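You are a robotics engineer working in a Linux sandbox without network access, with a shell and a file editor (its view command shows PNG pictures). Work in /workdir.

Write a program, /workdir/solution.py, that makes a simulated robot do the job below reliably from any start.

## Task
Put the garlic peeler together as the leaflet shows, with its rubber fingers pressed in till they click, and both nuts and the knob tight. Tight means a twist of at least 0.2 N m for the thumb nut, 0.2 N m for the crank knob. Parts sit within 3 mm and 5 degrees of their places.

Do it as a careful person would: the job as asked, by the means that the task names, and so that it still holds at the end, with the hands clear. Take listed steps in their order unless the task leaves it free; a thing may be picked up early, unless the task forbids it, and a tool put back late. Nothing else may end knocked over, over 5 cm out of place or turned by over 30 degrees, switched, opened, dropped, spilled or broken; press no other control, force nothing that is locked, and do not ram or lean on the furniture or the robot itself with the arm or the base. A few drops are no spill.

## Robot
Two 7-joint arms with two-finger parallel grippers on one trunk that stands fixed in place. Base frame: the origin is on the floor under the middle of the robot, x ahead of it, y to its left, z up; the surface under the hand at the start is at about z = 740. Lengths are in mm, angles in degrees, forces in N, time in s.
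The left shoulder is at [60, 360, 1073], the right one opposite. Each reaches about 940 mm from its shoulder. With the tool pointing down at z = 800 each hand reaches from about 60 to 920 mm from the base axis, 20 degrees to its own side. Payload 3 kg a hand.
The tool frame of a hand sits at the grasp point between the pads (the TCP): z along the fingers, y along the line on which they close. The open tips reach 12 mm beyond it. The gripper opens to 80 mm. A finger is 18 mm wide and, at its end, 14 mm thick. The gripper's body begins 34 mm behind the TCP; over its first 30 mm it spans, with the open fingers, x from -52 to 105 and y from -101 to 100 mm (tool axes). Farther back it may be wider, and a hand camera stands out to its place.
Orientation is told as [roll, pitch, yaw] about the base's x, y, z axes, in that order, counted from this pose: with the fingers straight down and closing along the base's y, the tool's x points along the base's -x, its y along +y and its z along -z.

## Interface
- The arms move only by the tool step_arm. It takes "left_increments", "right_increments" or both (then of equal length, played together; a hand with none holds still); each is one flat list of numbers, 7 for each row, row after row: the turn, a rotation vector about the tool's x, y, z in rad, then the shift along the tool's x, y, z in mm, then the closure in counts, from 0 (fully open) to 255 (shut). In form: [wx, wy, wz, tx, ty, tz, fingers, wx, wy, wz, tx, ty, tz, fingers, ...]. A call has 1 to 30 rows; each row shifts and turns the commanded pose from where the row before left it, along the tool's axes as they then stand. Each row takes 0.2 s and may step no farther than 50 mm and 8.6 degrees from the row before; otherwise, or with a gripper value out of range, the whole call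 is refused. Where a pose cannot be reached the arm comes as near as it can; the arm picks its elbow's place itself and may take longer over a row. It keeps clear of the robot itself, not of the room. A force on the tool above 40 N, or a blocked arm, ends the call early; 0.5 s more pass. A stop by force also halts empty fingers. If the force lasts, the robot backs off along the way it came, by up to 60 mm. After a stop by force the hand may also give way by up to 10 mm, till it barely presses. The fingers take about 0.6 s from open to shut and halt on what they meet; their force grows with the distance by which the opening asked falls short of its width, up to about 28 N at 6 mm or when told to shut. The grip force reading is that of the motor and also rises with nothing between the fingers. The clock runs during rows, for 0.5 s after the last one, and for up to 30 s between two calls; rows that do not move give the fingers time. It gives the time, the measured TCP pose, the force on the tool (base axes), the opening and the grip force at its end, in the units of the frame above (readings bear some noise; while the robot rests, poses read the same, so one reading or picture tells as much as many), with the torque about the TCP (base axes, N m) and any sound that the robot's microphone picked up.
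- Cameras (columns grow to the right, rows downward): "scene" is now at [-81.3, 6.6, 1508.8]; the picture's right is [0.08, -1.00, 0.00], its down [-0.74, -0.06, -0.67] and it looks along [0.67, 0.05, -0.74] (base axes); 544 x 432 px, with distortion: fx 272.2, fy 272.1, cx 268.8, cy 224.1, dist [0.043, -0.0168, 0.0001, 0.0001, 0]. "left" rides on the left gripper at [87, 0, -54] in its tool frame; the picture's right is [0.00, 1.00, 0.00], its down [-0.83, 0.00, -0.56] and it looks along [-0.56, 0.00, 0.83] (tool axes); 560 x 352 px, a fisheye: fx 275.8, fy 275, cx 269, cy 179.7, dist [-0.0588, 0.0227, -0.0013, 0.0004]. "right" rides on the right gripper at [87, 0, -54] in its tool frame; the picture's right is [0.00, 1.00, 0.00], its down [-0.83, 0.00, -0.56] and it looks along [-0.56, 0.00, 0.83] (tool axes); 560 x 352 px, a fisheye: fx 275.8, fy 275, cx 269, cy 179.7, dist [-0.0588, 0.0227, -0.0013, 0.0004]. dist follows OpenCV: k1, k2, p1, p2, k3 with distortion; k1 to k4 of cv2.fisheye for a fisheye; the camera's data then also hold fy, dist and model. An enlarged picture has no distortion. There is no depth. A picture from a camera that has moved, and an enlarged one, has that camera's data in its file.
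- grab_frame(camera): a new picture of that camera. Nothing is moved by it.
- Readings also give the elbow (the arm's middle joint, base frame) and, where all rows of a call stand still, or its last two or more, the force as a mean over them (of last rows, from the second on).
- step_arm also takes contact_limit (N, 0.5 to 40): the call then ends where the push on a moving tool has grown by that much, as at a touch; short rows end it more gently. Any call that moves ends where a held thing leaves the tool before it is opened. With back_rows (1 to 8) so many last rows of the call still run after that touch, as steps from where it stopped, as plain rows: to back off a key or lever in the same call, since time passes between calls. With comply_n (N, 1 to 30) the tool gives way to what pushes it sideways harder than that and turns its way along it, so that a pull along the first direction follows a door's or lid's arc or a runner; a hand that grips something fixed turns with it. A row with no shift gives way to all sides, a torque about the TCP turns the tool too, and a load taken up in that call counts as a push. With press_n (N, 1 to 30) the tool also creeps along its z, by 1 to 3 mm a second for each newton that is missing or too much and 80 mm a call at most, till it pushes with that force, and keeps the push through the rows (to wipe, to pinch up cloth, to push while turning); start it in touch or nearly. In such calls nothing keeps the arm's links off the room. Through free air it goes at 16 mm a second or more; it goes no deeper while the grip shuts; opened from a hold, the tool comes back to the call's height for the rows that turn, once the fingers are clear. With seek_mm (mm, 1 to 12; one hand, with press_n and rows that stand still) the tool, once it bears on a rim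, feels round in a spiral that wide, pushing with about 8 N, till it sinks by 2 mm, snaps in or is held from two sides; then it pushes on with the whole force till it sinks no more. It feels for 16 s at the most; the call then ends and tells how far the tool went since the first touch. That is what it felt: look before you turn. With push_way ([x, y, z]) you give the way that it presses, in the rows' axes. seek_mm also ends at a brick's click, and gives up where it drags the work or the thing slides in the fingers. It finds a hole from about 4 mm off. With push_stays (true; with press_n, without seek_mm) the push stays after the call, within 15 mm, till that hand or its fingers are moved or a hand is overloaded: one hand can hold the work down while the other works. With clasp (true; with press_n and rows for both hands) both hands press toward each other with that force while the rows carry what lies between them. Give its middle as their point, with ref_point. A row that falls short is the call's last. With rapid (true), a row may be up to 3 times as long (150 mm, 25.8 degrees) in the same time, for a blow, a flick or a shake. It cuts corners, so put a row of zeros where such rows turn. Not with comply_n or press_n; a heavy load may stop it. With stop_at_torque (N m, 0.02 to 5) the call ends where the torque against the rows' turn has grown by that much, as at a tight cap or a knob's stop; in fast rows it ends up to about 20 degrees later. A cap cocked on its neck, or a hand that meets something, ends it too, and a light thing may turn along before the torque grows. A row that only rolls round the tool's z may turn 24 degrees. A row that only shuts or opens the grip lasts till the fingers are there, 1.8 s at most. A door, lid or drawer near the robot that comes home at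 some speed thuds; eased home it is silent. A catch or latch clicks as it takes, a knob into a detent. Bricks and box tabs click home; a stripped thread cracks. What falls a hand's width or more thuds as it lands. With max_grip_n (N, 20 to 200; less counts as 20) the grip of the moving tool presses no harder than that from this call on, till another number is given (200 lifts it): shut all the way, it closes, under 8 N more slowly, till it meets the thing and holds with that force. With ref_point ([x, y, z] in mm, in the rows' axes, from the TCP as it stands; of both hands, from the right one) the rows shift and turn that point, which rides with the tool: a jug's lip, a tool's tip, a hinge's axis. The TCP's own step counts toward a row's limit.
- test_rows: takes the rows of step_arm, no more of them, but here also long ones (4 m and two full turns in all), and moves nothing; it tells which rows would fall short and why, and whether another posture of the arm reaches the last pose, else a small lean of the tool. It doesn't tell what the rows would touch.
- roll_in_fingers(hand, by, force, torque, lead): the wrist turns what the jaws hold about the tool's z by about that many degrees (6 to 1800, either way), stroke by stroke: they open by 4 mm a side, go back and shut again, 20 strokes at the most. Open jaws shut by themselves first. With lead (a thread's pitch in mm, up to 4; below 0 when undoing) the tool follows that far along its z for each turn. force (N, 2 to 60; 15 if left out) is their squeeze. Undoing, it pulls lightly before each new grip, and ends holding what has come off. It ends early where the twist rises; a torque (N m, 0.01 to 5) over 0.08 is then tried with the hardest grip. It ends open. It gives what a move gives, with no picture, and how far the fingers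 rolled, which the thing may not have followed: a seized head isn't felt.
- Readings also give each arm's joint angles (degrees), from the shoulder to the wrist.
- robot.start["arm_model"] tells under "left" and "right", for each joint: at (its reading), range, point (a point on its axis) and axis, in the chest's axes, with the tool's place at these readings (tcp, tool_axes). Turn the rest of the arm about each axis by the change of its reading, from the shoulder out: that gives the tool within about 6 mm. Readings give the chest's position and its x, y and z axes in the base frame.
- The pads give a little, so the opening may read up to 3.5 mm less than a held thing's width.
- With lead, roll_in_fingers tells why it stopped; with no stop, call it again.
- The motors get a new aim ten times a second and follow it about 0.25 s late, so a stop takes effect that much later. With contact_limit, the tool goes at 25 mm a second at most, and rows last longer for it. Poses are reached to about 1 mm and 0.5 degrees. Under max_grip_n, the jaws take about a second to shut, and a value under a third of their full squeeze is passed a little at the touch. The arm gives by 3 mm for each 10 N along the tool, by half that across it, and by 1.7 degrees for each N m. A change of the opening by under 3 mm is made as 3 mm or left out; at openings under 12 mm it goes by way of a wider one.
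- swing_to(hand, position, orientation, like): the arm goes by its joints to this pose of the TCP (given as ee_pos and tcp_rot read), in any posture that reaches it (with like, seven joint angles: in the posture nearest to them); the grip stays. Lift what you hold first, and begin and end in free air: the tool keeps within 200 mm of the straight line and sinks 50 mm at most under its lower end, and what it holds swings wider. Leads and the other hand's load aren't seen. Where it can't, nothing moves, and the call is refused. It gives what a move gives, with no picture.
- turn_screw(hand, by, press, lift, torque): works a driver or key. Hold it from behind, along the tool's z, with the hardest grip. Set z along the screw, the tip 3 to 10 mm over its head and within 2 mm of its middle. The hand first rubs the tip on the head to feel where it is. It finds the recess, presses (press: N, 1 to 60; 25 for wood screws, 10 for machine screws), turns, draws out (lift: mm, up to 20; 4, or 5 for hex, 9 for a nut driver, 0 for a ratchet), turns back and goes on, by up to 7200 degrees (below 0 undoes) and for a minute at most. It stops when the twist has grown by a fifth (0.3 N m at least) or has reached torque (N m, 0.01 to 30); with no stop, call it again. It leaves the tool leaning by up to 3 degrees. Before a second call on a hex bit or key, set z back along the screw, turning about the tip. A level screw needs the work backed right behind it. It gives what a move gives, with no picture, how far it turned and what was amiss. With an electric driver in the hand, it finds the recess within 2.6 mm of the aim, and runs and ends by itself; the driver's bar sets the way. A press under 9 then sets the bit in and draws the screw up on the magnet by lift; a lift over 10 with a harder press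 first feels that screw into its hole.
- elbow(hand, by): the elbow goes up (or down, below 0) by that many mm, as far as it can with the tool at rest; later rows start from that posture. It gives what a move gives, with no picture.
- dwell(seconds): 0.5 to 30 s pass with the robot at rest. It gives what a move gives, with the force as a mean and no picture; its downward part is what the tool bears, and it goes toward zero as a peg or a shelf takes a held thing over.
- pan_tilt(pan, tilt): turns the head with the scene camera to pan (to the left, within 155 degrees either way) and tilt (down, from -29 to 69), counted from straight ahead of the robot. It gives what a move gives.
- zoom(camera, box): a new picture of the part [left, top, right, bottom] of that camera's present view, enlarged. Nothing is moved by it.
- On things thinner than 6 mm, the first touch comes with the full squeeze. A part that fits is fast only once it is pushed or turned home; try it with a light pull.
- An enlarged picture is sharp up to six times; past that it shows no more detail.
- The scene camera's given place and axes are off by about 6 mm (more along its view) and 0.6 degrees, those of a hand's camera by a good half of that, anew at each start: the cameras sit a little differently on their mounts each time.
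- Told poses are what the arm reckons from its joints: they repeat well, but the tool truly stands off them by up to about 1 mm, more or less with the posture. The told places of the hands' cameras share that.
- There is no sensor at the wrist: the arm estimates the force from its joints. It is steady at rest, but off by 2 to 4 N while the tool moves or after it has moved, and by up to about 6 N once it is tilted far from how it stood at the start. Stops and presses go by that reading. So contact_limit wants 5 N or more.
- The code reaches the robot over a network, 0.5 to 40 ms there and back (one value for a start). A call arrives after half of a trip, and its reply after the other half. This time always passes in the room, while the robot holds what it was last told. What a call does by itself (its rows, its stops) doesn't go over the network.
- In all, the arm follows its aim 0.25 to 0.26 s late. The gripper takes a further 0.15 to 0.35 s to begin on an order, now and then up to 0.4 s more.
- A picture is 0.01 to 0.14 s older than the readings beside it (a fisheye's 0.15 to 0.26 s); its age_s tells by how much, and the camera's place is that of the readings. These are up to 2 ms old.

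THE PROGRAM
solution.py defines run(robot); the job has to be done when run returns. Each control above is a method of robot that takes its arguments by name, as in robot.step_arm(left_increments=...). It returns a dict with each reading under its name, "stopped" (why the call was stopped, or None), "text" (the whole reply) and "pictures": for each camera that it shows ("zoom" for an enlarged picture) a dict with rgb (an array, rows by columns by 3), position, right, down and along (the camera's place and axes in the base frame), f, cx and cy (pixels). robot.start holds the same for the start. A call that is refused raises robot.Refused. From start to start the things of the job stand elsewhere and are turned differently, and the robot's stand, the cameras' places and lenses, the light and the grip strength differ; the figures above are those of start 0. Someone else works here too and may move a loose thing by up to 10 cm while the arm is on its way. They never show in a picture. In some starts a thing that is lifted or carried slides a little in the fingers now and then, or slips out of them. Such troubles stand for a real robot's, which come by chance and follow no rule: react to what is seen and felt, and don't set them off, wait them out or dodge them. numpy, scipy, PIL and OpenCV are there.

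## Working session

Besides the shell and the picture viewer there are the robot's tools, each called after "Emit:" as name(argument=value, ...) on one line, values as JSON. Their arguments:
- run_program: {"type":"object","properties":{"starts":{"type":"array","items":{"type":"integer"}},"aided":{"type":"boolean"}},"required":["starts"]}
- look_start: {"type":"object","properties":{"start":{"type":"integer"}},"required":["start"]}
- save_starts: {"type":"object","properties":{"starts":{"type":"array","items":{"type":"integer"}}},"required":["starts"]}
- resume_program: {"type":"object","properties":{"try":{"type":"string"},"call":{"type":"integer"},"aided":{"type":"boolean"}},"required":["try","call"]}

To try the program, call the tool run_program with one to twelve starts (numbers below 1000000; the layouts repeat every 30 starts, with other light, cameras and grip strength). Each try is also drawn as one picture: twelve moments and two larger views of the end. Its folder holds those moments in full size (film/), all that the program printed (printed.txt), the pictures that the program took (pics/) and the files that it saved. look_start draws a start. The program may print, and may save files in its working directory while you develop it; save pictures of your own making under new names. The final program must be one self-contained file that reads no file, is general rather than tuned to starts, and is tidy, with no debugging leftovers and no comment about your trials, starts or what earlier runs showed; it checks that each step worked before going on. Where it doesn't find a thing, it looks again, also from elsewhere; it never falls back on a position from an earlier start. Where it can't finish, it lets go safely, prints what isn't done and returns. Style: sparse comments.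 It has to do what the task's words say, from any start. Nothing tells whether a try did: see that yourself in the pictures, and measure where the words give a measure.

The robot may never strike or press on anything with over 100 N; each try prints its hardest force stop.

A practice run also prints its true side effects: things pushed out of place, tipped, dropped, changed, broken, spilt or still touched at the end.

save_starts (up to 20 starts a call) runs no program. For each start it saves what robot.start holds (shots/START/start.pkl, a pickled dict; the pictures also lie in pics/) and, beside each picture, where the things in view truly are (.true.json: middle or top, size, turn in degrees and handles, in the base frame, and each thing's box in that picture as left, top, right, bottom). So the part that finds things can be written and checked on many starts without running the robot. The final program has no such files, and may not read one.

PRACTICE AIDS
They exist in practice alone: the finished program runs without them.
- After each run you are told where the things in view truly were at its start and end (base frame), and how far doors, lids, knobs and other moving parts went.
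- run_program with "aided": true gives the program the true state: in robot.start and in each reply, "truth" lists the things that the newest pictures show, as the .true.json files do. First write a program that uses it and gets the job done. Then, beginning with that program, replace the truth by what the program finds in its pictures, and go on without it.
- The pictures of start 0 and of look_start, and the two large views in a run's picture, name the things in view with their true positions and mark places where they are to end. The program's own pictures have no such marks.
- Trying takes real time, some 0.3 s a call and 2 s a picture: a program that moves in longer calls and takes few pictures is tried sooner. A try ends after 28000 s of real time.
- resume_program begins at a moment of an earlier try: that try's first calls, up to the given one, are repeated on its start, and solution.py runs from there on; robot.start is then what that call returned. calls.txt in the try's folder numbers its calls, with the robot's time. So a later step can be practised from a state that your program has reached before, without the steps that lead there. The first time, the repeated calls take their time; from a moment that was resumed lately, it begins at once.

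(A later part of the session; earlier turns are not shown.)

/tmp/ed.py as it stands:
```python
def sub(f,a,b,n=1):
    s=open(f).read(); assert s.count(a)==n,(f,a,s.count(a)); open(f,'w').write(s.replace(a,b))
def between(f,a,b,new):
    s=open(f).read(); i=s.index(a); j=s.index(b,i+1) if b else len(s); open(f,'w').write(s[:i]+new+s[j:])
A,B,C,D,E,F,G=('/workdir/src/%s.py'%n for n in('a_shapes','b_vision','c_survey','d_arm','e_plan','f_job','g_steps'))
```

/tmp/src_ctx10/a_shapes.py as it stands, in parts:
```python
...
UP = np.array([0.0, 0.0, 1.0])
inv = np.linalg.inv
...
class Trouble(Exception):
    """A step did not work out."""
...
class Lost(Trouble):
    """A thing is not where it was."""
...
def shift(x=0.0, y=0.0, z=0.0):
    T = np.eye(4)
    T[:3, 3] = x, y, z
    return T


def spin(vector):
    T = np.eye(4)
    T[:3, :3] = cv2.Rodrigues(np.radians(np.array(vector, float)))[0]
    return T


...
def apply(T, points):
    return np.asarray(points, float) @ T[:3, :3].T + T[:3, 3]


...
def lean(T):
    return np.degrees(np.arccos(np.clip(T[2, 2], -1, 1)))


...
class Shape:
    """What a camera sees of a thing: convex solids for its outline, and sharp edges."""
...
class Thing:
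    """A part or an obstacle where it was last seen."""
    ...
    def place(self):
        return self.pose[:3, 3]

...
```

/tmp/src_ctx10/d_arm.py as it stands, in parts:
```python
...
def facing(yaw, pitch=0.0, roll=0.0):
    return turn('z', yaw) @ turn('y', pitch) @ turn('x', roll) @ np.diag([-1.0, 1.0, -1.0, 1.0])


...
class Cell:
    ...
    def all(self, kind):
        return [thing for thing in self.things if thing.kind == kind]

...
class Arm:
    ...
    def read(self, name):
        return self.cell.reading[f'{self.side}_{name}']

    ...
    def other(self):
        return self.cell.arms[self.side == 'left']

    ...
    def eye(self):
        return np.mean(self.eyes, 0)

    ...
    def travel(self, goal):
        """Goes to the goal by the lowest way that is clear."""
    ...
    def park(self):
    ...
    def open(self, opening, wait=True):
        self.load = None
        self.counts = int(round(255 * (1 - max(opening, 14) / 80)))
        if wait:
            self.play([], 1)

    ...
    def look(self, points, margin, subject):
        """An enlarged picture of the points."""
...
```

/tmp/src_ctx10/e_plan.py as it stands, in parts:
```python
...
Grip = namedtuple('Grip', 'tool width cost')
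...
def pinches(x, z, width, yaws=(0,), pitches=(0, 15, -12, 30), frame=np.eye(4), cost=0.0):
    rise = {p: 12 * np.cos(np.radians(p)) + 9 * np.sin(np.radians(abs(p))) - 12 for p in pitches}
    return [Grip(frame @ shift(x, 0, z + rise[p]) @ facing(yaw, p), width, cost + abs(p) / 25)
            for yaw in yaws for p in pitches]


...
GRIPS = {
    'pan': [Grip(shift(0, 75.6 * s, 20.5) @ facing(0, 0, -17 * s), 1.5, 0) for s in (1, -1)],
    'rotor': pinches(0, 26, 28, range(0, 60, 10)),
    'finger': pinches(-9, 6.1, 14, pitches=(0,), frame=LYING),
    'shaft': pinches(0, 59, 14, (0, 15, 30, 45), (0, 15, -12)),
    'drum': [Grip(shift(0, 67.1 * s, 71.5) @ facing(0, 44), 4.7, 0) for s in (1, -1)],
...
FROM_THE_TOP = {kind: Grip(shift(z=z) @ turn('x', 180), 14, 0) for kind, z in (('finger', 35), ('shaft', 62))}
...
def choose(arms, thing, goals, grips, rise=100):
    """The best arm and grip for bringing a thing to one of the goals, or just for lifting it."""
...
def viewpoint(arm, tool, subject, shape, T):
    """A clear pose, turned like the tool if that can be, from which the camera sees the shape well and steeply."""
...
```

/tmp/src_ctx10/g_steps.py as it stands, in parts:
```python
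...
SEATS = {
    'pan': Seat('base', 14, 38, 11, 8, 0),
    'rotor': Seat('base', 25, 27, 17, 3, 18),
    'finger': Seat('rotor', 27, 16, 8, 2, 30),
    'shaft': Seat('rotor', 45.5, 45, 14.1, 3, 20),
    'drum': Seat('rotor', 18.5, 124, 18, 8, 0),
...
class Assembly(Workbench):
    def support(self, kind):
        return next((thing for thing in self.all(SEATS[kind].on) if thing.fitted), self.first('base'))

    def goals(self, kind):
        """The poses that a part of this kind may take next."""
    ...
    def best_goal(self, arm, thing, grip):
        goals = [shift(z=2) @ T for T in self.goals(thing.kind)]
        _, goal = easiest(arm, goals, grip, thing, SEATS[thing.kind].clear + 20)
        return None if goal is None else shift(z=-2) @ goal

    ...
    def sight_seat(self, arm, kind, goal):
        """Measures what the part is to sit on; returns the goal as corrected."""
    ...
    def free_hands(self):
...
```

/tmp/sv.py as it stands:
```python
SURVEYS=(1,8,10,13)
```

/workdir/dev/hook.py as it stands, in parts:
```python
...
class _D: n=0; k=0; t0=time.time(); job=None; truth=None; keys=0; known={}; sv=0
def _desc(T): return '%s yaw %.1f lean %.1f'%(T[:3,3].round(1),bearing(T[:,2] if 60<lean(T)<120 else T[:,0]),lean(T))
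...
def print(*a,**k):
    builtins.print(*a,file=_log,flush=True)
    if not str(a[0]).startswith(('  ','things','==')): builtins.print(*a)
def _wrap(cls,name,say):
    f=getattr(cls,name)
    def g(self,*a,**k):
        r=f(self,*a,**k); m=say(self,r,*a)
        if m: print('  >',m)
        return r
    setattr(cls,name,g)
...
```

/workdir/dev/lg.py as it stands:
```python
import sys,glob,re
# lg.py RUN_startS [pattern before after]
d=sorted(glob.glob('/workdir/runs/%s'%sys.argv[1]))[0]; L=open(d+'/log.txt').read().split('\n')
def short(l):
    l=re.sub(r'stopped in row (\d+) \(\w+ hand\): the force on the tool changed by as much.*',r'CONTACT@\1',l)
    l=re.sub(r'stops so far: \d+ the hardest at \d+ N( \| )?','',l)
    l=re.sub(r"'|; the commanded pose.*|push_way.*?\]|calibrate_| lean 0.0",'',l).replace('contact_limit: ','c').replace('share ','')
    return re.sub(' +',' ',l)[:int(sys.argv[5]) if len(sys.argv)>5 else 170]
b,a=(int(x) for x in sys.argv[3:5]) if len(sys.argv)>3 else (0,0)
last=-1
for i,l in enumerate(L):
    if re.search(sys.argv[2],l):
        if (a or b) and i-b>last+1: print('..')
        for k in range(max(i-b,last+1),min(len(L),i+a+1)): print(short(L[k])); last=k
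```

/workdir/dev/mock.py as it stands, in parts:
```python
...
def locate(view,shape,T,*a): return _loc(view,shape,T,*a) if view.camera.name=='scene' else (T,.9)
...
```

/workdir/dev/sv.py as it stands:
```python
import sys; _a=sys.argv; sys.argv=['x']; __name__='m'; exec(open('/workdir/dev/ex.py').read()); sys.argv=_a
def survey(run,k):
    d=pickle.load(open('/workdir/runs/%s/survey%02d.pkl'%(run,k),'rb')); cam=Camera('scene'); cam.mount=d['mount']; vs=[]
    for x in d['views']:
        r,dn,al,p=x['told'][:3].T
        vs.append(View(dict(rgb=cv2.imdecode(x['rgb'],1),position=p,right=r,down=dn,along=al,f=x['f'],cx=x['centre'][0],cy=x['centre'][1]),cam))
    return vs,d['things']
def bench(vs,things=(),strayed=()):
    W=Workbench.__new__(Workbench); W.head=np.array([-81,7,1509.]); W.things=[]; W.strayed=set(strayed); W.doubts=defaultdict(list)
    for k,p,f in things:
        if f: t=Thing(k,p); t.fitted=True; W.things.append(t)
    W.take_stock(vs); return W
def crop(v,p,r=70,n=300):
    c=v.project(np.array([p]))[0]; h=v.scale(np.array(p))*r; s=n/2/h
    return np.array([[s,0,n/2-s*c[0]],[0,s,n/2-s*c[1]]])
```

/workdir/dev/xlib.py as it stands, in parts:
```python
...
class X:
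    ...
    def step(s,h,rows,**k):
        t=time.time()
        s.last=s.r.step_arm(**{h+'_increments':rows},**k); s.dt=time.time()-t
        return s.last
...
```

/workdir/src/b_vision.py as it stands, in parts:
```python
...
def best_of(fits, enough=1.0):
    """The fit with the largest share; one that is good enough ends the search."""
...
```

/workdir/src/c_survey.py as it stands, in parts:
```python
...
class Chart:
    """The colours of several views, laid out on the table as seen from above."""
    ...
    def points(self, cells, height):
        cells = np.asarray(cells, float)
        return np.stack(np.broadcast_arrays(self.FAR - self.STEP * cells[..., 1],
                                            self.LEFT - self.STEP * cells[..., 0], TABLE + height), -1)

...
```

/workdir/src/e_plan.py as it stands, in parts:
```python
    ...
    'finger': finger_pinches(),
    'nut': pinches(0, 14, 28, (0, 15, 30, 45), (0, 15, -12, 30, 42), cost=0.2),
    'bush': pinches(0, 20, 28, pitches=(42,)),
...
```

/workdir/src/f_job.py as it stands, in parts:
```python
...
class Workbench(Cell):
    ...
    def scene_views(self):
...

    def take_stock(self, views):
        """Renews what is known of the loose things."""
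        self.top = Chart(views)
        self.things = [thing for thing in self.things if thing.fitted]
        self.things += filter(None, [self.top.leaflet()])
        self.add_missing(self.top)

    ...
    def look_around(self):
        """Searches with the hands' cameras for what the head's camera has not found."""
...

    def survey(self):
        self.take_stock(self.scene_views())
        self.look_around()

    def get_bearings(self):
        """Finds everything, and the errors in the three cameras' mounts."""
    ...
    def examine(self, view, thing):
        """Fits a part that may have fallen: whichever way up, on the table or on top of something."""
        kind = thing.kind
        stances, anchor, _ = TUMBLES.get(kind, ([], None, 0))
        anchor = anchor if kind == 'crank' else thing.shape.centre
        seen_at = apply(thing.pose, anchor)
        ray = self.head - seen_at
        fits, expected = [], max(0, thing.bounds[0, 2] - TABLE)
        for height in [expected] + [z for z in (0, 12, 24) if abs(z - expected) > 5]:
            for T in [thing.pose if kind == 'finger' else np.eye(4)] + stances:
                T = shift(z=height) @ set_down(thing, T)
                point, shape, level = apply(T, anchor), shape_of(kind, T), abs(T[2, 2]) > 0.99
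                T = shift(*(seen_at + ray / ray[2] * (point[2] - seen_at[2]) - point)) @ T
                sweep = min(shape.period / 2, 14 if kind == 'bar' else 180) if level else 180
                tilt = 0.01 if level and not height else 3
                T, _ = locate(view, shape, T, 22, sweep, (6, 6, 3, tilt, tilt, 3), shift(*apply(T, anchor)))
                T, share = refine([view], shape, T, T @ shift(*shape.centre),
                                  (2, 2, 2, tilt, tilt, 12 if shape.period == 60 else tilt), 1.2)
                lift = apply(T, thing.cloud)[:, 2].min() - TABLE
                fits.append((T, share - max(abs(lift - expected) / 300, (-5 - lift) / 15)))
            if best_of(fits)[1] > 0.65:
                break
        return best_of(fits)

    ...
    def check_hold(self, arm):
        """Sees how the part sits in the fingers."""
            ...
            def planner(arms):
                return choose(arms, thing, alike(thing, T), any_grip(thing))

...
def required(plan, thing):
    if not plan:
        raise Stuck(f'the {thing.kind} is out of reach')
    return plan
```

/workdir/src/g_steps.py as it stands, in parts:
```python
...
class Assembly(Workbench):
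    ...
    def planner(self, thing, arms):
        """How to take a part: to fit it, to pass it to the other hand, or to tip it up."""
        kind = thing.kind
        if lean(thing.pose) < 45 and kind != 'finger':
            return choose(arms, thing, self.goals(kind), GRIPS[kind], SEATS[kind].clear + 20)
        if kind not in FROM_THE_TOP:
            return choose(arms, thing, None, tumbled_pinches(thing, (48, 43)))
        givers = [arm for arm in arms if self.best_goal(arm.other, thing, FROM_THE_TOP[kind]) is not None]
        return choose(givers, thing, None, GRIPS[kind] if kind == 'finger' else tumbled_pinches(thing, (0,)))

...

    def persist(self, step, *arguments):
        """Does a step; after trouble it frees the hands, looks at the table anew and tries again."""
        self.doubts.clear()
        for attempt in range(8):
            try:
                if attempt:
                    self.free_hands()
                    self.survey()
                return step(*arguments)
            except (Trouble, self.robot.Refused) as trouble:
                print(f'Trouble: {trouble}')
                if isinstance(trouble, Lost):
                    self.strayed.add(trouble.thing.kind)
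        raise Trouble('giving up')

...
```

```bash
cd /workdir; python dev/lg.py 034_start32 'slipped' 14 30 190 | head -90
```

```text
..
 #307 t584 l {c9} p[548.6 -25.6 764.3] e[0.2 -0.1 11.3] F[0 0 0] w24.1 CONTACT@6
 !! Lost(the finger could not be gripped) grasp:1409 < g:1944 < take:1395 < fetch:1610 < fit:1801
Trouble: the finger could not be gripped
 #315 t598 dwell r {seconds: 0.5} p[251.5 -700.4 1099.7] e[1.5 -0.4 -0.3] F[-1 -2 0] w22.4 
 > things [(leaflet, [839, 93]), (bar, [540, -360]), (block, [485, -158]), (shaft, [483, -220]), (drum, [673, -176]), (finger, [574, -246]), (finger, [559, -26]), (knob, [475, 132]), (bush, 
 #323 t606 elbow r {hand: right by: 400} p[251.7 -700.2 1099.6] e[1.7 -0.2 -0.4] F[0 -1 -1] w22.4 [-35 -32 -23 143 -12 67 -20] 
 [68] r spot finger 0.98 d[-0.5 -0.4 -0.1] r[ 0. -0. -0.2] -> [558.1 -26.2 748.1] yaw -179.5 lean 92.2
 [69] r spot finger 0.43 d[-0.7 -0.5 -1.2] r[-0. 0. 2.3] -> [518. -27.6 747. ] yaw 3.1 lean 92.2
 [70] r spot finger 1.00 d[1.2 0.4 0.9] r[-0. 0. -0.] -> [559.3 -25.8 749. ] yaw -179.5 lean 92.2
 both 0.73 d[-1.3 -0.3 -1.3] -> [558. -26.1 747.3] yaw -179.6 lean 91.1
 #330 t620 r {c9} p[547.1 -26.2 752.7] e[-0.0 0.0 -0.0] F[0 -1 3] w22.4 
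 > grasp finger [558. -26. 747.] w13.2/14.0 cost 0.0 gap 3.7
 #335 t628 r p[511.2 -11.5 810.1] e[41.2 -11.5 -19.9] F[0 0 2] w0.0 stopped in row 7 (right hand): the held thing left the tool
 travel failed: goal [545. 41. 830. 45. -0. 4.] at [570. 38. 810. 21. 1. 55.] joints [7.2, 30.8, 28.6, 129.1, 19.0, 13.2, -124.7] strain 0.00
 !! Lost(the finger slipped out of the fingers) check_load:875 < play:865 < travel:963 < _trav:1983 < hand_over:1629 < fetch:1614 < fit:1801
Trouble: the finger slipped out of the fingers
 TRUTH {name: rubber finger, centre: [532.0, -26.0, 747.0], yaw: -141.0, tilt: 92, foot_top_z: [736.0, 759.0]}
 #338 t636 dwell r {seconds: 0.5} p[248.9 -699.1 1099.8] e[-1.1 0.9 -0.2] F[0 0 -1] w0.0 
 > things [(leaflet, [840, 95]), (bar, [540, -360]), (block, [485, -158]), (shaft, [483, -220]), (drum, [673, -176]), (finger, [574, -246]), (finger, [544, -42]), (knob, [475, 132]), (bush, 
 [71] r spot finger 1.00 d[-0.8 -0.2 0. ] r[-0. -0. 0.2] -> [542.9 -42.4 748.2] yaw 126.4 lean 92.2
 [72] r spot finger 0.39 d[-0.9 -0.1 -0.5] r[0. 0. 6.3] -> [517.4 -11.5 747.7] yaw -47.4 lean 92.2
 [73] r spot finger 1.00 d[ 0.7 -0.5 0.8] r[-0. -0. -0.] -> [543.6 -42.9 749. ] yaw 126.4 lean 92.2
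 both 0.71 d[-0.6 0.6 -0.8] -> [543.1 -42.3 748. ] yaw 126.6 lean 91.6
 #353 t658 r {c9} p[536.3 -33.6 753.8] e[0.2 0.1 0.4] F[1 0 2] w24.1 
 > grasp finger [543. -42. 748.] w13.4/14.0 cost 0.0 gap 7.3
 [74] r check_hold finger 0.88 d[-0.5 1.3 0.1] r[-0. 0.8 -0.5] -> [468.3 -3.5 818.3] yaw 89.5 lean 48.2
 [75] l receive finger 0.99 d[-0.4 1. 0.5] r[-0.4 -0.2 -0. ] -> [469.9 -4.1 818.5] yaw 89.5 lean 48.4
 [76] l receive finger 1.00 d[ 0.8 0.3 -0.3] r[-0.1 -0.2 0. ] -> [470.2 -3.4 818.2] yaw 89.4 lean 48.6
 both 0.80 d[-1.1 -0.2 1.1] -> [470.1 -4.8 818.1] yaw 89.5 lean 48.0
 #366 t678 l {c8} p[469.4 21.1 841.5] e[0.4 0.1 0.2] F[1 3 1] w28.3 
 #372 t687 elbow r {hand: right by: 400} p[469.2 -84.6 915.2] e[-0.5 0.1 0.2] F[1 0 1] w28.0 [-15 6 42 143 77 37 -131] 
 [77] l check_hold finger 0.72 d[-0.5 0.1 0.1] r[ 0.3 0.2 -0.8] -> [470.5 -4.4 818.2] yaw 90.7 lean 47.8
 TRUTH {name: rubber finger, centre: [691.0, 42.0, 846.0], yaw: 106.0, tilt: 1, foot_top_z: [826.0, 866.0]}
 [78] l spot rotor 0.90 d[-0.2 -0.1 -0.3] r[ 0. -0. 0.5] -> [698.4 55.2 764.7] yaw 36.2
 [79] l check_hold finger 0.77 d[-0.1 0.1 0. ] r[0. 0.1 0.3] -> [665.9 29.7 782.5] yaw 65.8 lean 0.4
 TRUTH {name: rubber finger, centre: [731.0, 80.0, 790.0], yaw: 8.0, tilt: 3, foot_top_z: [769.0, 810.0]}
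 #381 t704 l {c9} p[665.3 31.6 801.0] e[-0.3 0.2 0.4] F[-1 1 4] w12.9 
 > lower left [-0.4 0.2 -1. ] tilt 0.2 F[-1.4, 1.2, 3.5]
 TRUTH {name: rubber finger, centre: [692.0, 96.0, 789.0], yaw: -25.0, tilt: 4, foot_top_z: [768.0, 810.0]}
 #382 t706 l {c18} p[665.9 30.7 800.7] e[0.3 -0.7 15.1] F[-2 0 4] w12.9 CONTACT@10
 TRUTH {name: rubber finger, centre: [729.0, 81.0, 792.0], yaw: 12.0, tilt: 5, foot_top_z: [771.0, 813.0]}
 #383 t710 l {c31} p[666.5 28.3 795.4] e[0.6 -2.4 16.2] F[-8 0 33] w13.4 heard: snap
 > pressed snap True z -6.3 F[-0.6, -1.2, 5.4]
 TRUTH {name: rubber finger, centre: [706.0, 16.0, 787.0], yaw: 53.0, tilt: 0, foot_top_z: [767.0, 807.0]}
 TRUTH {name: rubber finger, centre: [737.0, 42.0, 787.0], yaw: -48.0, tilt: 0, foot_top_z: [767.0, 807.0]}
 TRUTH {name: rubber finger, centre: [730.0, 83.0, 787.0], yaw: 11.0, tilt: 0, foot_top_z: [767.0, 807.0]}
..
 #532 t970 elbow r {hand: right by: 400} p[509.6 -390.7 925.4] e[0.2 0.1 -0.4] F[0 -1 1] w48.2 [-39 -3 35 146 3 37 -51] 
 [110] r spot bar 0.89 d[ 0.1 0.6 -0.6] r[-0. 0. 0.] -> [ 539. -359.9 740. ] yaw 44.8
 both 0.86 d[-0. -0.1 0. ] -> [ 539. -360. 740.1] yaw 44.8
 #536 t975 r {c9} p[539.3 -360.0 753.3] e[0.3 -0.0 0.6] F[1 -1 0] w48.2 
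 > grasp bar [ 539. -360. 740.] w37.8/38.0 cost 0.0 gap 28.0
 [111] r check_hold bar 0.84 d[-1.6 0.7 0.4] r[-0. 0.2 0.1] -> [ 538.7 -359.1 779.8] yaw 44.8 lean 0.4
 TRUTH {name: bearing bar, centre: [655.0, 19.0, 915.0], yaw: -84.0, tilt: 0, foot_top_z: [909.0, 920.0]}
 [112] r spot stud 0.77 d[-0.3 -0.9 0.3] r[-0. 0. 0.] -> [706.3 -42.2 740.3] yaw 96.1
 #544 t987 elbow r {hand: right by: 400} p[654.9 18.3 922.6] e[0.2 -0.2 0.5] F[1 -2 -2] w37.8 [11 40 27 88 -20 57 -53] 
 TRUTH {name: bearing bar, centre: [608.0, 211.0, 897.0], yaw: -84.0, tilt: 0, foot_top_z: [892.0, 902.0]}
 [113] r spot stud 0.70 d[ 0.5 -0. -0.3] r[-0. 0. 0.] -> [686. 152.7 739.7] yaw 96.1
 TRUTH {name: bearing bar, centre: [698.0, 56.0, 837.0], yaw: -84.0, tilt: 0, foot_top_z: [832.0, 842.0]}
 #547 t992 r p[698.4 54.0 895.4] e[1.2 0.1 -0.1] F[1 1 -1] w0.0 stopped in row 11 (right hand): the held thing left the tool
 travel failed: goal [760. 33. 896. 0. -0. 18.] at [761. 33. 895. 0. -0. 18.] joints [17.4, 52.7, 24.1, 67.9, -21.3, 63.2, -53.8] strain 0.01
 !! Lost(the bar slipped out of the fingers) check_load:875 < play:865 < travel:963 < _trav:1983 < insert:1694 < fit:1803
Trouble: the bar slipped out of the fingers
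 #551 t1002 dwell r {seconds: 0.5} p[249.9 -699.8 1100.9] e[-0.1 0.2 0.9] F[4 -1 0] w0.0 
 #559 t1007 elbow l {hand: left by: 400} p[250.4 700.0 1099.4] e[0.4 0.0 -0.6] F[1 1 1] w15.7 [-55 -29 -5 144 -3 66 -28] 
 #562 t1013 elbow l {hand: left by: 400} p[528.1 200.6 901.9] e[-0.2 0.7 -0.6] F[1 0 0] w15.7 [-26 7 38 146 -68 10 76] 
 #565 t1017 elbow l {hand: left by: 400} p[528.4 439.8 902.7] e[0.1 -0.2 0.2] F[2 1 -1] w15.7 [-79 8 59 154 -39 -3 18] 
 #572 t1032 elbow r {hand: right by: 400} p[529.7 -440.1 902.5] e[0.8 0.6 0.0] F[1 -1 0] w0.0 [-76 8 57 155 -33 -4 13] 
 > things [(leaflet, [845, 40]), (block, [485, -158]), (knob, [475, 132]), (bush, [464, 12]), (nut, [411, -203]), (nut, [407, 157]), (crank, [512, 419])] missing [bar]
 !! Trouble(a bar is not to be seen) fetch:1601 < fit:1801
Trouble: a bar is not to be seen
 #575 t1037 dwell r {seconds: 0.5} p[250.3 -699.8 1101.1] e[0.3 0.2 1.1] F[1 -1 1] w0.0 
 #583 t1041 elbow l {hand: left by: 400} p[250.1 699.3 1100.7] e[0.1 -0.7 0.7] F[1 -1 1] w15.7 [-163 67 124 139 -50 93 13] 
 #586 t1048 elbow l {hand: left by: 400} p[529.7 200.7 902.9] e[1.4 0.7 0.4] F[-1 1 1] w15.7 [-52 14 64 144 -77 16 81] 
 #589 t1052 elbow l {hand: left by: 400} p[527.4 440.2 902.3] e[-0.9 0.2 -0.2] F[1 0 1] w15.7 [-82 10 60 152 -53 -1 29] 
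 #591 t1056 elbow r {hand: right by: 400} p[250.7 -700.1 1101.0] e[0.7 -0.1 1.0] F[1 -1 0] w0.0 [-163 67 124 138 -50 93 14] 
 #594 t1063 elbow r {hand: right by: 400} p[529.3 -200.4 904.2] e[0.4 0.3 1.7] F[0 -2 0] w0.0 [-52 13 64 144 -76 16 81] 
 #597 t1067 elbow r {hand: right by: 400} p[529.0 -441.1 903.0] e[0.1 -0.4 0.5] F[0 -2 -1] w0.0 [-82 10 60 152 -52 -1 29] 
 > things [(leaflet, [851, 92]), (block, [485, -158]), (knob, [475, 132]), (bush, [464, 12]), (nut, [411, -203]), (nut, [407, 157]), (crank, [512, 419])] missing [bar]
 !! Trouble(a bar is not to be seen) fetch:1601 < fit:1801
Trouble: a bar is not to be seen
 #600 t1073 dwell r {seconds: 0.5} p[250.5 -700.5 1099.5] e[0.5 -0.5 -0.5] F[0 0 0] w0.0 
 #608 t1076 elbow l {hand: left by: 400} p[250.6 699.7 1100.4] e[0.6 -0.3 0.4] F[1 0 0] w15.7 [-162 68 123 138 -51 94 14] 
 #611 t1083 elbow l {hand: left by: 400} p[530.2 200.5 904.4] e[1.9 0.5 1.9] F[1 0 0] w15.7 [-48 12 60 145 -74 14 80] 
 #614 t1087 elbow l {hand: left by: 400} p[529.6 439.9 902.7] e[1.3 -0.1 0.2] F[0 1 1] w15.7 [-78 9 58 153 -44 -3 22] 
 #616 t1092 elbow r {hand: right by: 400} p[250.6 -700.3 1099.6] e[0.6 -0.3 -0.4] F[1 -1 -1] w0.0 [-163 67 123 139 -51 93 13] 
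 #619 t1099 elbow r {hand: right by: 400} p[529.6 -200.7 903.7] e[0.7 0.0 1.2] F[1 -2 -2] w0.0 [-19 6 31 146 -65 9 74] 
 #622 t1103 elbow r {hand: right by: 400} p[529.3 -441.0 903.0] e[0.4 -0.3 0.5] F[2 0 -2] w0.0 [-76 7 58 155 -30 -4 10] 
 > things [(leaflet, [845, 42]), (block, [485, -158]), (knob, [475, 132]), (bush, [464, 12]), (nut, [411, -203]), (nut, [407, 157]), (crank, [512, 419])] missing [bar]
```

```bash
cd /workdir; grep -h "^Trouble" runs/03[0-4]*/log.txt | sort | uniq -c | sort -rn; python dev/lg.py 034_start38 'bar slipped' 8 22 230 | head -60
```

```text
     22 Trouble: the bar is out of reach
      9 Trouble: the rotor is not where it was
      8 Trouble: the nut is not where it was
      7 Trouble: a bar is not to be seen
      4 Trouble: the crank is out of reach
      4 Trouble: the bush is not where it was
      4 Trouble: the bar slipped out of the fingers
      3 Trouble: the shaft is out of reach
      3 Trouble: the shaft is not where it was
      3 Trouble: the finger slipped out of the fingers
      2 Trouble: the nut slipped out of the fingers
      2 Trouble: the knob is out of reach
      2 Trouble: the knob is not where it was
      2 Trouble: the finger is not where it was
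      2 Trouble: the finger could not be gripped
      1 Trouble: the shaft is not seen by the other hand
      1 Trouble: the shaft has slid in the hand
      1 Trouble: the pan slipped out of the fingers
      1 Trouble: the pan is not where it was
      1 Trouble: the drum is not where it was
      1 Trouble: the crank slipped out of the fingers
      1 Trouble: the crank is not where it was
      1 Trouble: the bush is out of reach
      1 Trouble: the bush does not go in
      1 Trouble: a crank is not to be seen
      1 Trouble: a bush is not to be seen
..
 [108] r spot bar 0.87 d[ 0.4 -0.6 -0.3] r[-0. 0. 0.] -> [ 539.3 -301.2 740.7] yaw -0.4
 both 0.77 d[-0. 0.1 -0.2] -> [ 539.2 -301. 740.5] yaw -0.4
 #530 t956 r {c9} p[538.9 -300.4 754.2] e[0.3 0.8 0.4] F[0 0 1] w48.1 
 > grasp bar [ 539. -301. 741.] w37.7/38.0 cost 0.0 gap 25.5
 [109] r check_hold bar 0.85 d[-1. 0.2 0.3] r[-0.1 0.2 -0. ] -> [ 540.2 -302.3 779.8] yaw -0.4 lean 0.4
 TRUTH {name: bearing bar, centre: [580.0, 79.0, 752.0], yaw: -84.0, tilt: 174, foot_top_z: [740.0, 764.0]}
 #536 t966 r p[639.9 59.5 909.7] e[-0.1 -4.9 -0.7] F[-1 -1 0] w0.0 stopped in row 19 (right hand): the held thing left the tool
 travel failed: goal [719. 36. 910. 0. 0. 7.] at [716. 36. 910. 0. 0. 6.] joints [16.4, 42.3, 25.1, 84.4, -19.6, 57.6, -40.5] strain 0.00
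 !! Lost(the bar slipped out of the fingers) check_load:875 < play:865 < travel:963 < _trav:1983 < measure:1373 < sight_seat:1675 < insert:1693 < fit:1803
Trouble: the bar slipped out of the fingers
 #540 t975 dwell r {seconds: 0.5} p[250.7 -700.4 1098.8] e[0.7 -0.4 -1.2] F[1 -1 0] w0.0 
 > things [(leaflet, [813, -81]), (bar, [575, 78]), (block, [497, -128]), (knob, [466, 101]), (bush, [418, 209]), (nut, [485, 165]), (nut, [429, 33]), (crank, [495, 474])] missing []
 !! Stuck(the bar is out of reach) make_room:1521 < set_aside:1500 < fetch:1608 < fit:1801
Trouble: the bar is out of reach
 #549 t981 dwell r {seconds: 0.5} p[250.7 -700.5 1098.8] e[0.7 -0.5 -1.2] F[0 -1 0] w0.0 
 > things [(leaflet, [813, -83]), (bar, [575, 78]), (block, [497, -128]), (knob, [466, 101]), (bush, [418, 209]), (nut, [485, 165]), (nut, [429, 33]), (crank, [495, 474])] missing []
 !! Stuck(the bar is out of reach) make_room:1521 < set_aside:1500 < fetch:1608 < fit:1801
Trouble: the bar is out of reach
 #558 t986 dwell r {seconds: 0.5} p[250.7 -700.4 1098.8] e[0.7 -0.4 -1.2] F[1 -1 0] w0.0 
 > things [(leaflet, [813, -83]), (bar, [575, 78]), (block, [497, -128]), (knob, [466, 101]), (bush, [418, 209]), (nut, [485, 165]), (nut, [429, 33]), (crank, [495, 474])] missing []
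 !! Stuck(the bar is out of reach) make_room:1521 < set_aside:1500 < fetch:1608 < fit:1801
Trouble: the bar is out of reach
 #567 t991 dwell r {seconds: 0.5} p[250.7 -700.4 1098.8] e[0.7 -0.4 -1.2] F[0 -1 0] w0.0 
 > things [(leaflet, [813, -82]), (bar, [575, 78]), (block, [497, -128]), (knob, [466, 101]), (bush, [418, 209]), (nut, [485, 165]), (nut, [429, 33]), (crank, [496, 474])] missing []
 !! Stuck(the bar is out of reach) make_room:1521 < set_aside:1500 < fetch:1608 < fit:1801
Trouble: the bar is out of reach
 #576 t997 dwell r {seconds: 0.5} p[250.7 -700.4 1098.8] e[0.7 -0.4 -1.2] F[1 -1 0] w0.0 
 > things [(leaflet, [813, -83]), (bar, [575, 78]), (block, [497, -128]), (knob, [466, 101]), (bush, [418, 209]), (nut, [485, 165]), (nut, [429, 33]), (crank, [495, 474])] missing []
 !! Stuck(the bar is out of reach) make_room:1521 < set_aside:1500 < fetch:1608 < fit:1801
Trouble: the bar is out of reach
 #585 t1003 dwell r {seconds: 0.5} p[250.7 -700.4 1098.8] e[0.7 -0.4 -1.2] F[1 -1 0] w0.0 
 > things [(leaflet, [813, -83]), (bar, [575, 78]), (block, [497, -128]), (knob, [466, 101]), (bush, [418, 209]), (nut, [485, 165]), (nut, [429, 33]), (crank, [496, 474])] missing []
```

```bash
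cd /workdir; cat > /tmp/p2.py <<'EOF'
exec(open('/tmp/ed.py').read())
sub(E,'''    'nut': pinches(0, 14, 28, (0, 15, 30, 45)''','''    'bar': [grip for x in (0, 70, 100) for grip in pinches(x, 13, 38, (0, 180), (0, 15, -12, 30, 42), cost=x / 60)],
    'nut': pinches(0, 14, 28, (0, 15, 30, 45)''')
sub(F,'''    def take_stock(self, views):
        """Renews what is known of the loose things."""
        self.top = Chart(views)
        self.things = [thing for thing in self.things if thing.fitted]
''','''    def take_stock(self, views, keep=()):
        """Renews what is known of the loose things."""
        self.top = Chart(views)
        self.things = [thing for thing in self.things if thing.fitted or thing in keep]
''')
sub(F,'''    def survey(self):
        self.take_stock(self.scene_views())
        self.look_around()

''','')
sub(F,'''            for T in [thing.pose if kind == 'finger' else np.eye(4)] + stances:''','''            for T in [np.eye(4) if stances else thing.pose] + stances:''')
sub(G,'''    def persist(self, step, *arguments):''','''    def look_at_seat(self, kind):
        """Returns a part that has fallen onto the place where it was to go."""
        thing = Thing(kind, self.goals(kind)[0])
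        self.things = [other for other in self.things if other.fitted or other.kind != kind] + [thing]
        arm, grip, goal, _, _ = required(self.planner(thing, self.arms), thing)
        shape, span = thing.shape, max(15, thing.shape.radius / 3)
        arm.other.park()
        arm.travel(viewpoint(arm, goal @ grip.tool, thing, shape, shift(z=10) @ goal))
        view, _ = arm.look(apply(shift(z=10) @ goal, shape.points), span + 10, thing)
        guesses = [shift(z=z) @ goal @ spin(tilt) for z in np.arange(0, SEATS[kind].contact + 6, 6)
                   for tilt in ((0, 0, 0), (8, 0, 0), (-8, 0, 0), (0, 8, 0), (0, -8, 0))]
        sweep, twist = (20 if kind == 'bar' else shape.period / 2), (3 if shape.period else 0.01)
        thing.pose, share = best_of((locate(view, shape, T, span, sweep, (6, 6, 3, 4, 4, twist)) for T in guesses), 0.9)
        if share < 0.65:
            raise Lost(thing, 'is not on its seat')
        self.support(kind).fitted = True
        return thing

    def survey(self, kind=None):
        fallen = []
        if kind in self.strayed:
            with suppress(Trouble):
                fallen.append(self.look_at_seat(kind))
        self.take_stock(self.scene_views(), fallen)
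        self.look_around()

    def persist(self, step, *arguments):''')
sub(G,'''                    self.survey()
''','''                    self.survey(*arguments)
''')
sub(G,'''        if lean(thing.pose) < 45 and kind != 'finger':
            return choose(arms, thing, self.goals(kind), GRIPS[kind], SEATS[kind].clear + 20)
''','''        if lean(thing.pose) < 45:
            grips = [FROM_THE_TOP[kind]] if kind == 'finger' else GRIPS[kind]
            return choose(arms, thing, self.goals(kind), grips, SEATS[kind].clear + 20)
''')
EOF
python /tmp/p2.py; grep -n "SYMMETRY" src/*.py; cat > /tmp/t2.py <<'EOF'
import sys; sys.argv=['x']; __name__='m'; exec(open('/workdir/dev/sv.py').read())
EOF
cat dev/mock.py | head -120
```

```text
src/e_plan.py:56:SYMMETRY = {'pan': 15, 'rotor': 60, 'finger': 360, 'shaft': 60, 'drum': 15, 'bar': 180, 'nut': 60,
src/e_plan.py:81:    return turned(T, SYMMETRY[thing.kind]) if abs(T[2, 2]) > 0.96 or lean(T) < 45 else [T]
src/g_steps.py:39:        return turned(T, {'crank': 60, 'knob': 20}.get(kind, SYMMETRY[kind]))
exec(open('/workdir/dev/truth.py').read())
from scipy.spatial.transform import Rotation
import os
class Mock:
    class Refused(Exception): pass
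    def __init__(s,n):
        s.start=pickle.load(open(f'/workdir/shots/{n}/start.pkl','rb')); s.r=dict(s.start); s.n=n; s.calls=0; s.t=0; s.w=27; s.notes=[]; s.zooms=0
        s.P=pickle.load(open((glob.glob(f'/workdir/runs/007_start{n}/pics.pkl')+glob.glob(f'/workdir/runs/024_start{n}/pics.pkl'))[0],'rb'))
    def reply(s,**k):
        s.calls+=1; s.r=dict(s.r,stopped=None,text='heard: snap',t=s.t,**k); return s.r
    def note(s,m):
        import traceback
        m+=' in '+'<'.join(x.name for x in traceback.extract_stack()[-3:2:-1] if x.name not in('call','play','g','persist','run1','fit'))
        if not any(n.split(' in ')[1]==m.split(' in ')[1] and n[:8]==m[:8] for n in s.notes): s.notes.append(m)
    def step_arm(s,left_increments=None,right_increments=None,**o):
        json.dumps([left_increments,right_increments,o])
        arm=s.job.arms[left_increments is None]; rows=np.reshape(left_increments or right_increments,(-1,7)); T=arm.pose; h=arm.side
        assert 1<=len(rows)<=30
        for r in rows:
            a=np.degrees(norm(r[:3]))
            assert norm(r[3:6])<=50 and (a<=8.6 or norm(r[:2])<1e-6 and a<24),r
            T=T@shift(*r[3:6])@spin(np.degrees(r[:3])); s.t+=0.2
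            if norm(r[:6])>1e-6:
                if arm.strain(T)==np.inf: s.note('REACH %s %s'%(h,arm.coordinates(T).round()))
                ign=[t for t in s.job.things if t is arm.load or t.distance(T[None,:3,3])[0]<16]
                g=s.job.clearance(T,arm.width,ign)
                if g<0: s.note('HIT %s %.0f at %s'%(h,g,T[:3,3].round()))
        s.t+=.5
        w=80*(1-rows[-1,6]/255)
        if rows[-1,6]==255: w=s.w
        e=Rotation.from_matrix(T[:3,:3]@np.diag([-1.,1,-1])).as_euler('xyz',degrees=True)
        return s.reply(**{h+'_ee_pos':T[:3,3].tolist(),h+'_tcp_rot':e.tolist(),h+'_grip_width':w,h+'_moment':[0,0,.4]})
    def pan_tilt(s,**k): return s.reply()
    dwell=elbow=pan_tilt
    def roll_in_fingers(s,**k): return s.reply(**{'fingers rolled':720.,k['hand']+'_grip_width':42})
    def grab_frame(s,camera): s.k=0; return dict(pictures=dict(scene=s.P[0]))
    def zoom(s,camera,box):
        s.zooms+=1
        if camera=='scene': s.k+=1; return dict(pictures=dict(zoom=s.P[s.k]))
        assert box[0]>=0 and box[1]>=0 and box[2]<=560 and box[3]<=352,box
        arm=s.job.arms[camera=='right']; r,d,a,p=(arm.pose@arm.eyes[0])[:3].T
        return dict(pictures=dict(zoom=dict(rgb=np.zeros((50,50,3),np.uint8),position=p,right=r,down=d,along=a,f=30.,cx=25.,cy=25.)))
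_loc,_ref=locate,refine
def locate(view,shape,T,*a): return _loc(view,shape,T,*a) if view.camera.name=='scene' else (T,.9)
def refine(views,shape,T,*a): return _ref(views,shape,T,*a) if views[0].camera.name=='scene' else (T,.9)
def pre(cls,name,fn):
    f=getattr(cls,name)
    def g(self,*a): fn(self,*a); return f(self,*a)
    setattr(cls,name,g)
pre(Workbench,'grasp',lambda s,arm,th,grip,rise:(setattr(s.robot,'w',14 if th.kind=='finger' and grip.width<30 else grip.width),s.robot.log.append('%s:%s'%(th.kind[:2],arm.side[0]))))
pre(Assembly,'receive',lambda s,*a:setattr(s.robot,'w',13))
pre(Assembly,'crank_stop',lambda s,*a:setattr(s.robot,'w',0))
pre(Assembly,'turn_down',lambda s,*a:setattr(s.robot,'w',27))
pre(Workbench,'put_down',lambda s,*a:s.robot.log.append('PUT'))
def run1(n):
    m=Mock(n); m.log=[]; job=m.job=Assembly(m); t0=time.time()
    try:
        job.get_bearings()
        for k in STEPS: job.fit(k)
        job.free_hands()
    except Trouble as e: import traceback; m.notes.append('TROUBLE %s '%e+' < '.join(x.name for x in traceback.extract_tb(e.__traceback__)[:0:-1])+str([(t.kind,t.place.round().tolist()) for t in job.things if not t.fitted]))
    print(n,'%.0fs'%(time.time()-t0),'calls',m.calls,'zooms',m.zooms,'t %.0f'%m.t,' '.join(m.log)); [print('    ',x) for x in m.notes]; sys.stdout.flush()
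if __name__=='__main__':
    for n in map(int,sys.argv[1:]): run1(n)
```

```bash
cd /workdir; cat > /tmp/p3.py <<'EOF'
exec(open('/tmp/ed.py').read())
sub(E,"'finger': 360, 'shaft'","'finger': 15, 'shaft'")
between(G,'''    def look_at_seat(self, kind):''','''    def survey(self, kind=None):''','''    def look_at_seat(self, kind):
        """Returns a part that has fallen onto the place where it was to go."""
        goals = self.goals(kind)
        thing = Thing(kind, shift(z=10) @ goals[0])
        self.things = [other for other in self.things if other.fitted or other.kind != kind] + [thing]
        shape, arm = thing.shape, self.arms[int(thing.place[1] < 0)]
        around = Shape([], [apply(T, shape.points[::5]) + 10 * UP for T in goals])
        span, sweep = max(15, shape.radius / 3), 20 if kind == 'bar' else shape.period / 2
        arm.other.park()
        arm.travel(viewpoint(arm, facing(0), thing, around, np.eye(4)))
        view, _ = arm.look(around.points, span + 10, thing)
        guesses = [shift(z=z) @ goals[0] @ spin(tilt) for z in range(0, int(SEATS[kind].contact) + 6, 6)
                   for tilt in ((0, 0, 0), (8, 0, 0), (-8, 0, 0), (0, 8, 0), (0, -8, 0))]
        slack = (6, 6, 3, 4, 4, 3 if sweep else 0.01)
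        thing.pose, share = best_of((locate(view, shape, T, span, sweep, slack, T) for T in guesses), 0.9)
        if share < 0.65:
            raise Lost(thing, 'is not on its seat')
        self.support(kind).fitted = True
        return thing

''')
EOF
python /tmp/p3.py; cat > dev/x_fall.py <<'EOF'

_ins=Assembly.insert; _done=set()
def _insert(self,arm):
    th=arm.load; k=th.kind; key=(k,len([t for t in self.all(k) if t.fitted]))
    if key not in _done and (k!='finger' or key[1] in FING):
        _done.add(key); self.check_hold(arm)
        goal=self.sight_seat(arm,k,self.best_goal(arm,th,Grip(inv(arm.hold),arm.girth,0)))
        rng=np.random.default_rng(int(abs(goal[1,3])*100))
        if WHERE=='hover': arm.travel(shift(*rng.normal(0,1.5,2),SEATS[k].clear)@goal@inv(arm.hold))
        print('FALL',k,th.place.round(),'goal',goal[:3,3].round(),'real %.0f'%(time.time()-_D.t0))
        arm.open(min(80,arm.girth+25)); raise Lost(th,'slipped (forced)')
    return _ins(self,arm)
Assembly.insert=_insert
_wrap(Assembly,'look_at_seat',lambda s,r,k:'AT SEAT %s'%_desc(r.pose))
def _p2(self,step,*a):
    self.doubts.clear()
    for attempt in range(5):
        try:
            if attempt: self.free_hands(); self.survey(*a)
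            return step(*a)
        except (Trouble,self.robot.Refused) as e:
            print('Trouble:',e)
            if isinstance(e,Lost): self.strayed.add(e.thing.kind)
    raise Trouble('giving up')
Assembly.persist=_p2
WHERE='hover'; FING=(3,)
EOF
python dev/mk.py 16 dev/x_fall.py; timeout 100 python dev/mock.py 3; grep -n "def get_b" -A3 src/f_job.py; head -c 600 dev/truth.py
```

```text
3 58s calls 457 zooms 137 t 978 pa:l ro:l fi:r fi:l fi:l fi:l fi:l fi:l PUT fi:l sh:l dr:r ba:r PUT ba:l nu:l nu:r bu:l cr:l kn:r
84:    def get_bearings(self):
85-        """Finds everything, and the errors in the three cameras' mounts."""
86-        views = self.scene_views()
87-        self.take_stock(views)
import glob,pickle,json,time,sys
exec(''.join(open(f).read() for f in sorted(glob.glob('/workdir/src/[a-z]_*.py'))))
np.set_printoptions(suppress=True,precision=1,linewidth=170)
NAMES={'peeler base':'base','skin pan':'pan','peeler rotor':'rotor','drive shaft':'shaft','peeling drum':'drum','bearing bar':'bar','brass bush':'bush','peeler crank':'crank','rubber finger':'finger','thumb nut':'nut'}
def surveyed(s):
    class R: start=pickle.load(open(f'/workdir/shots/{s}/start.pkl','rb'))
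    job=Assembly(R()); f=f'/tmp/sv{s}.pkl'
    import os
    if os.path.exists(f):
        th,tab=pickle.load(o
```

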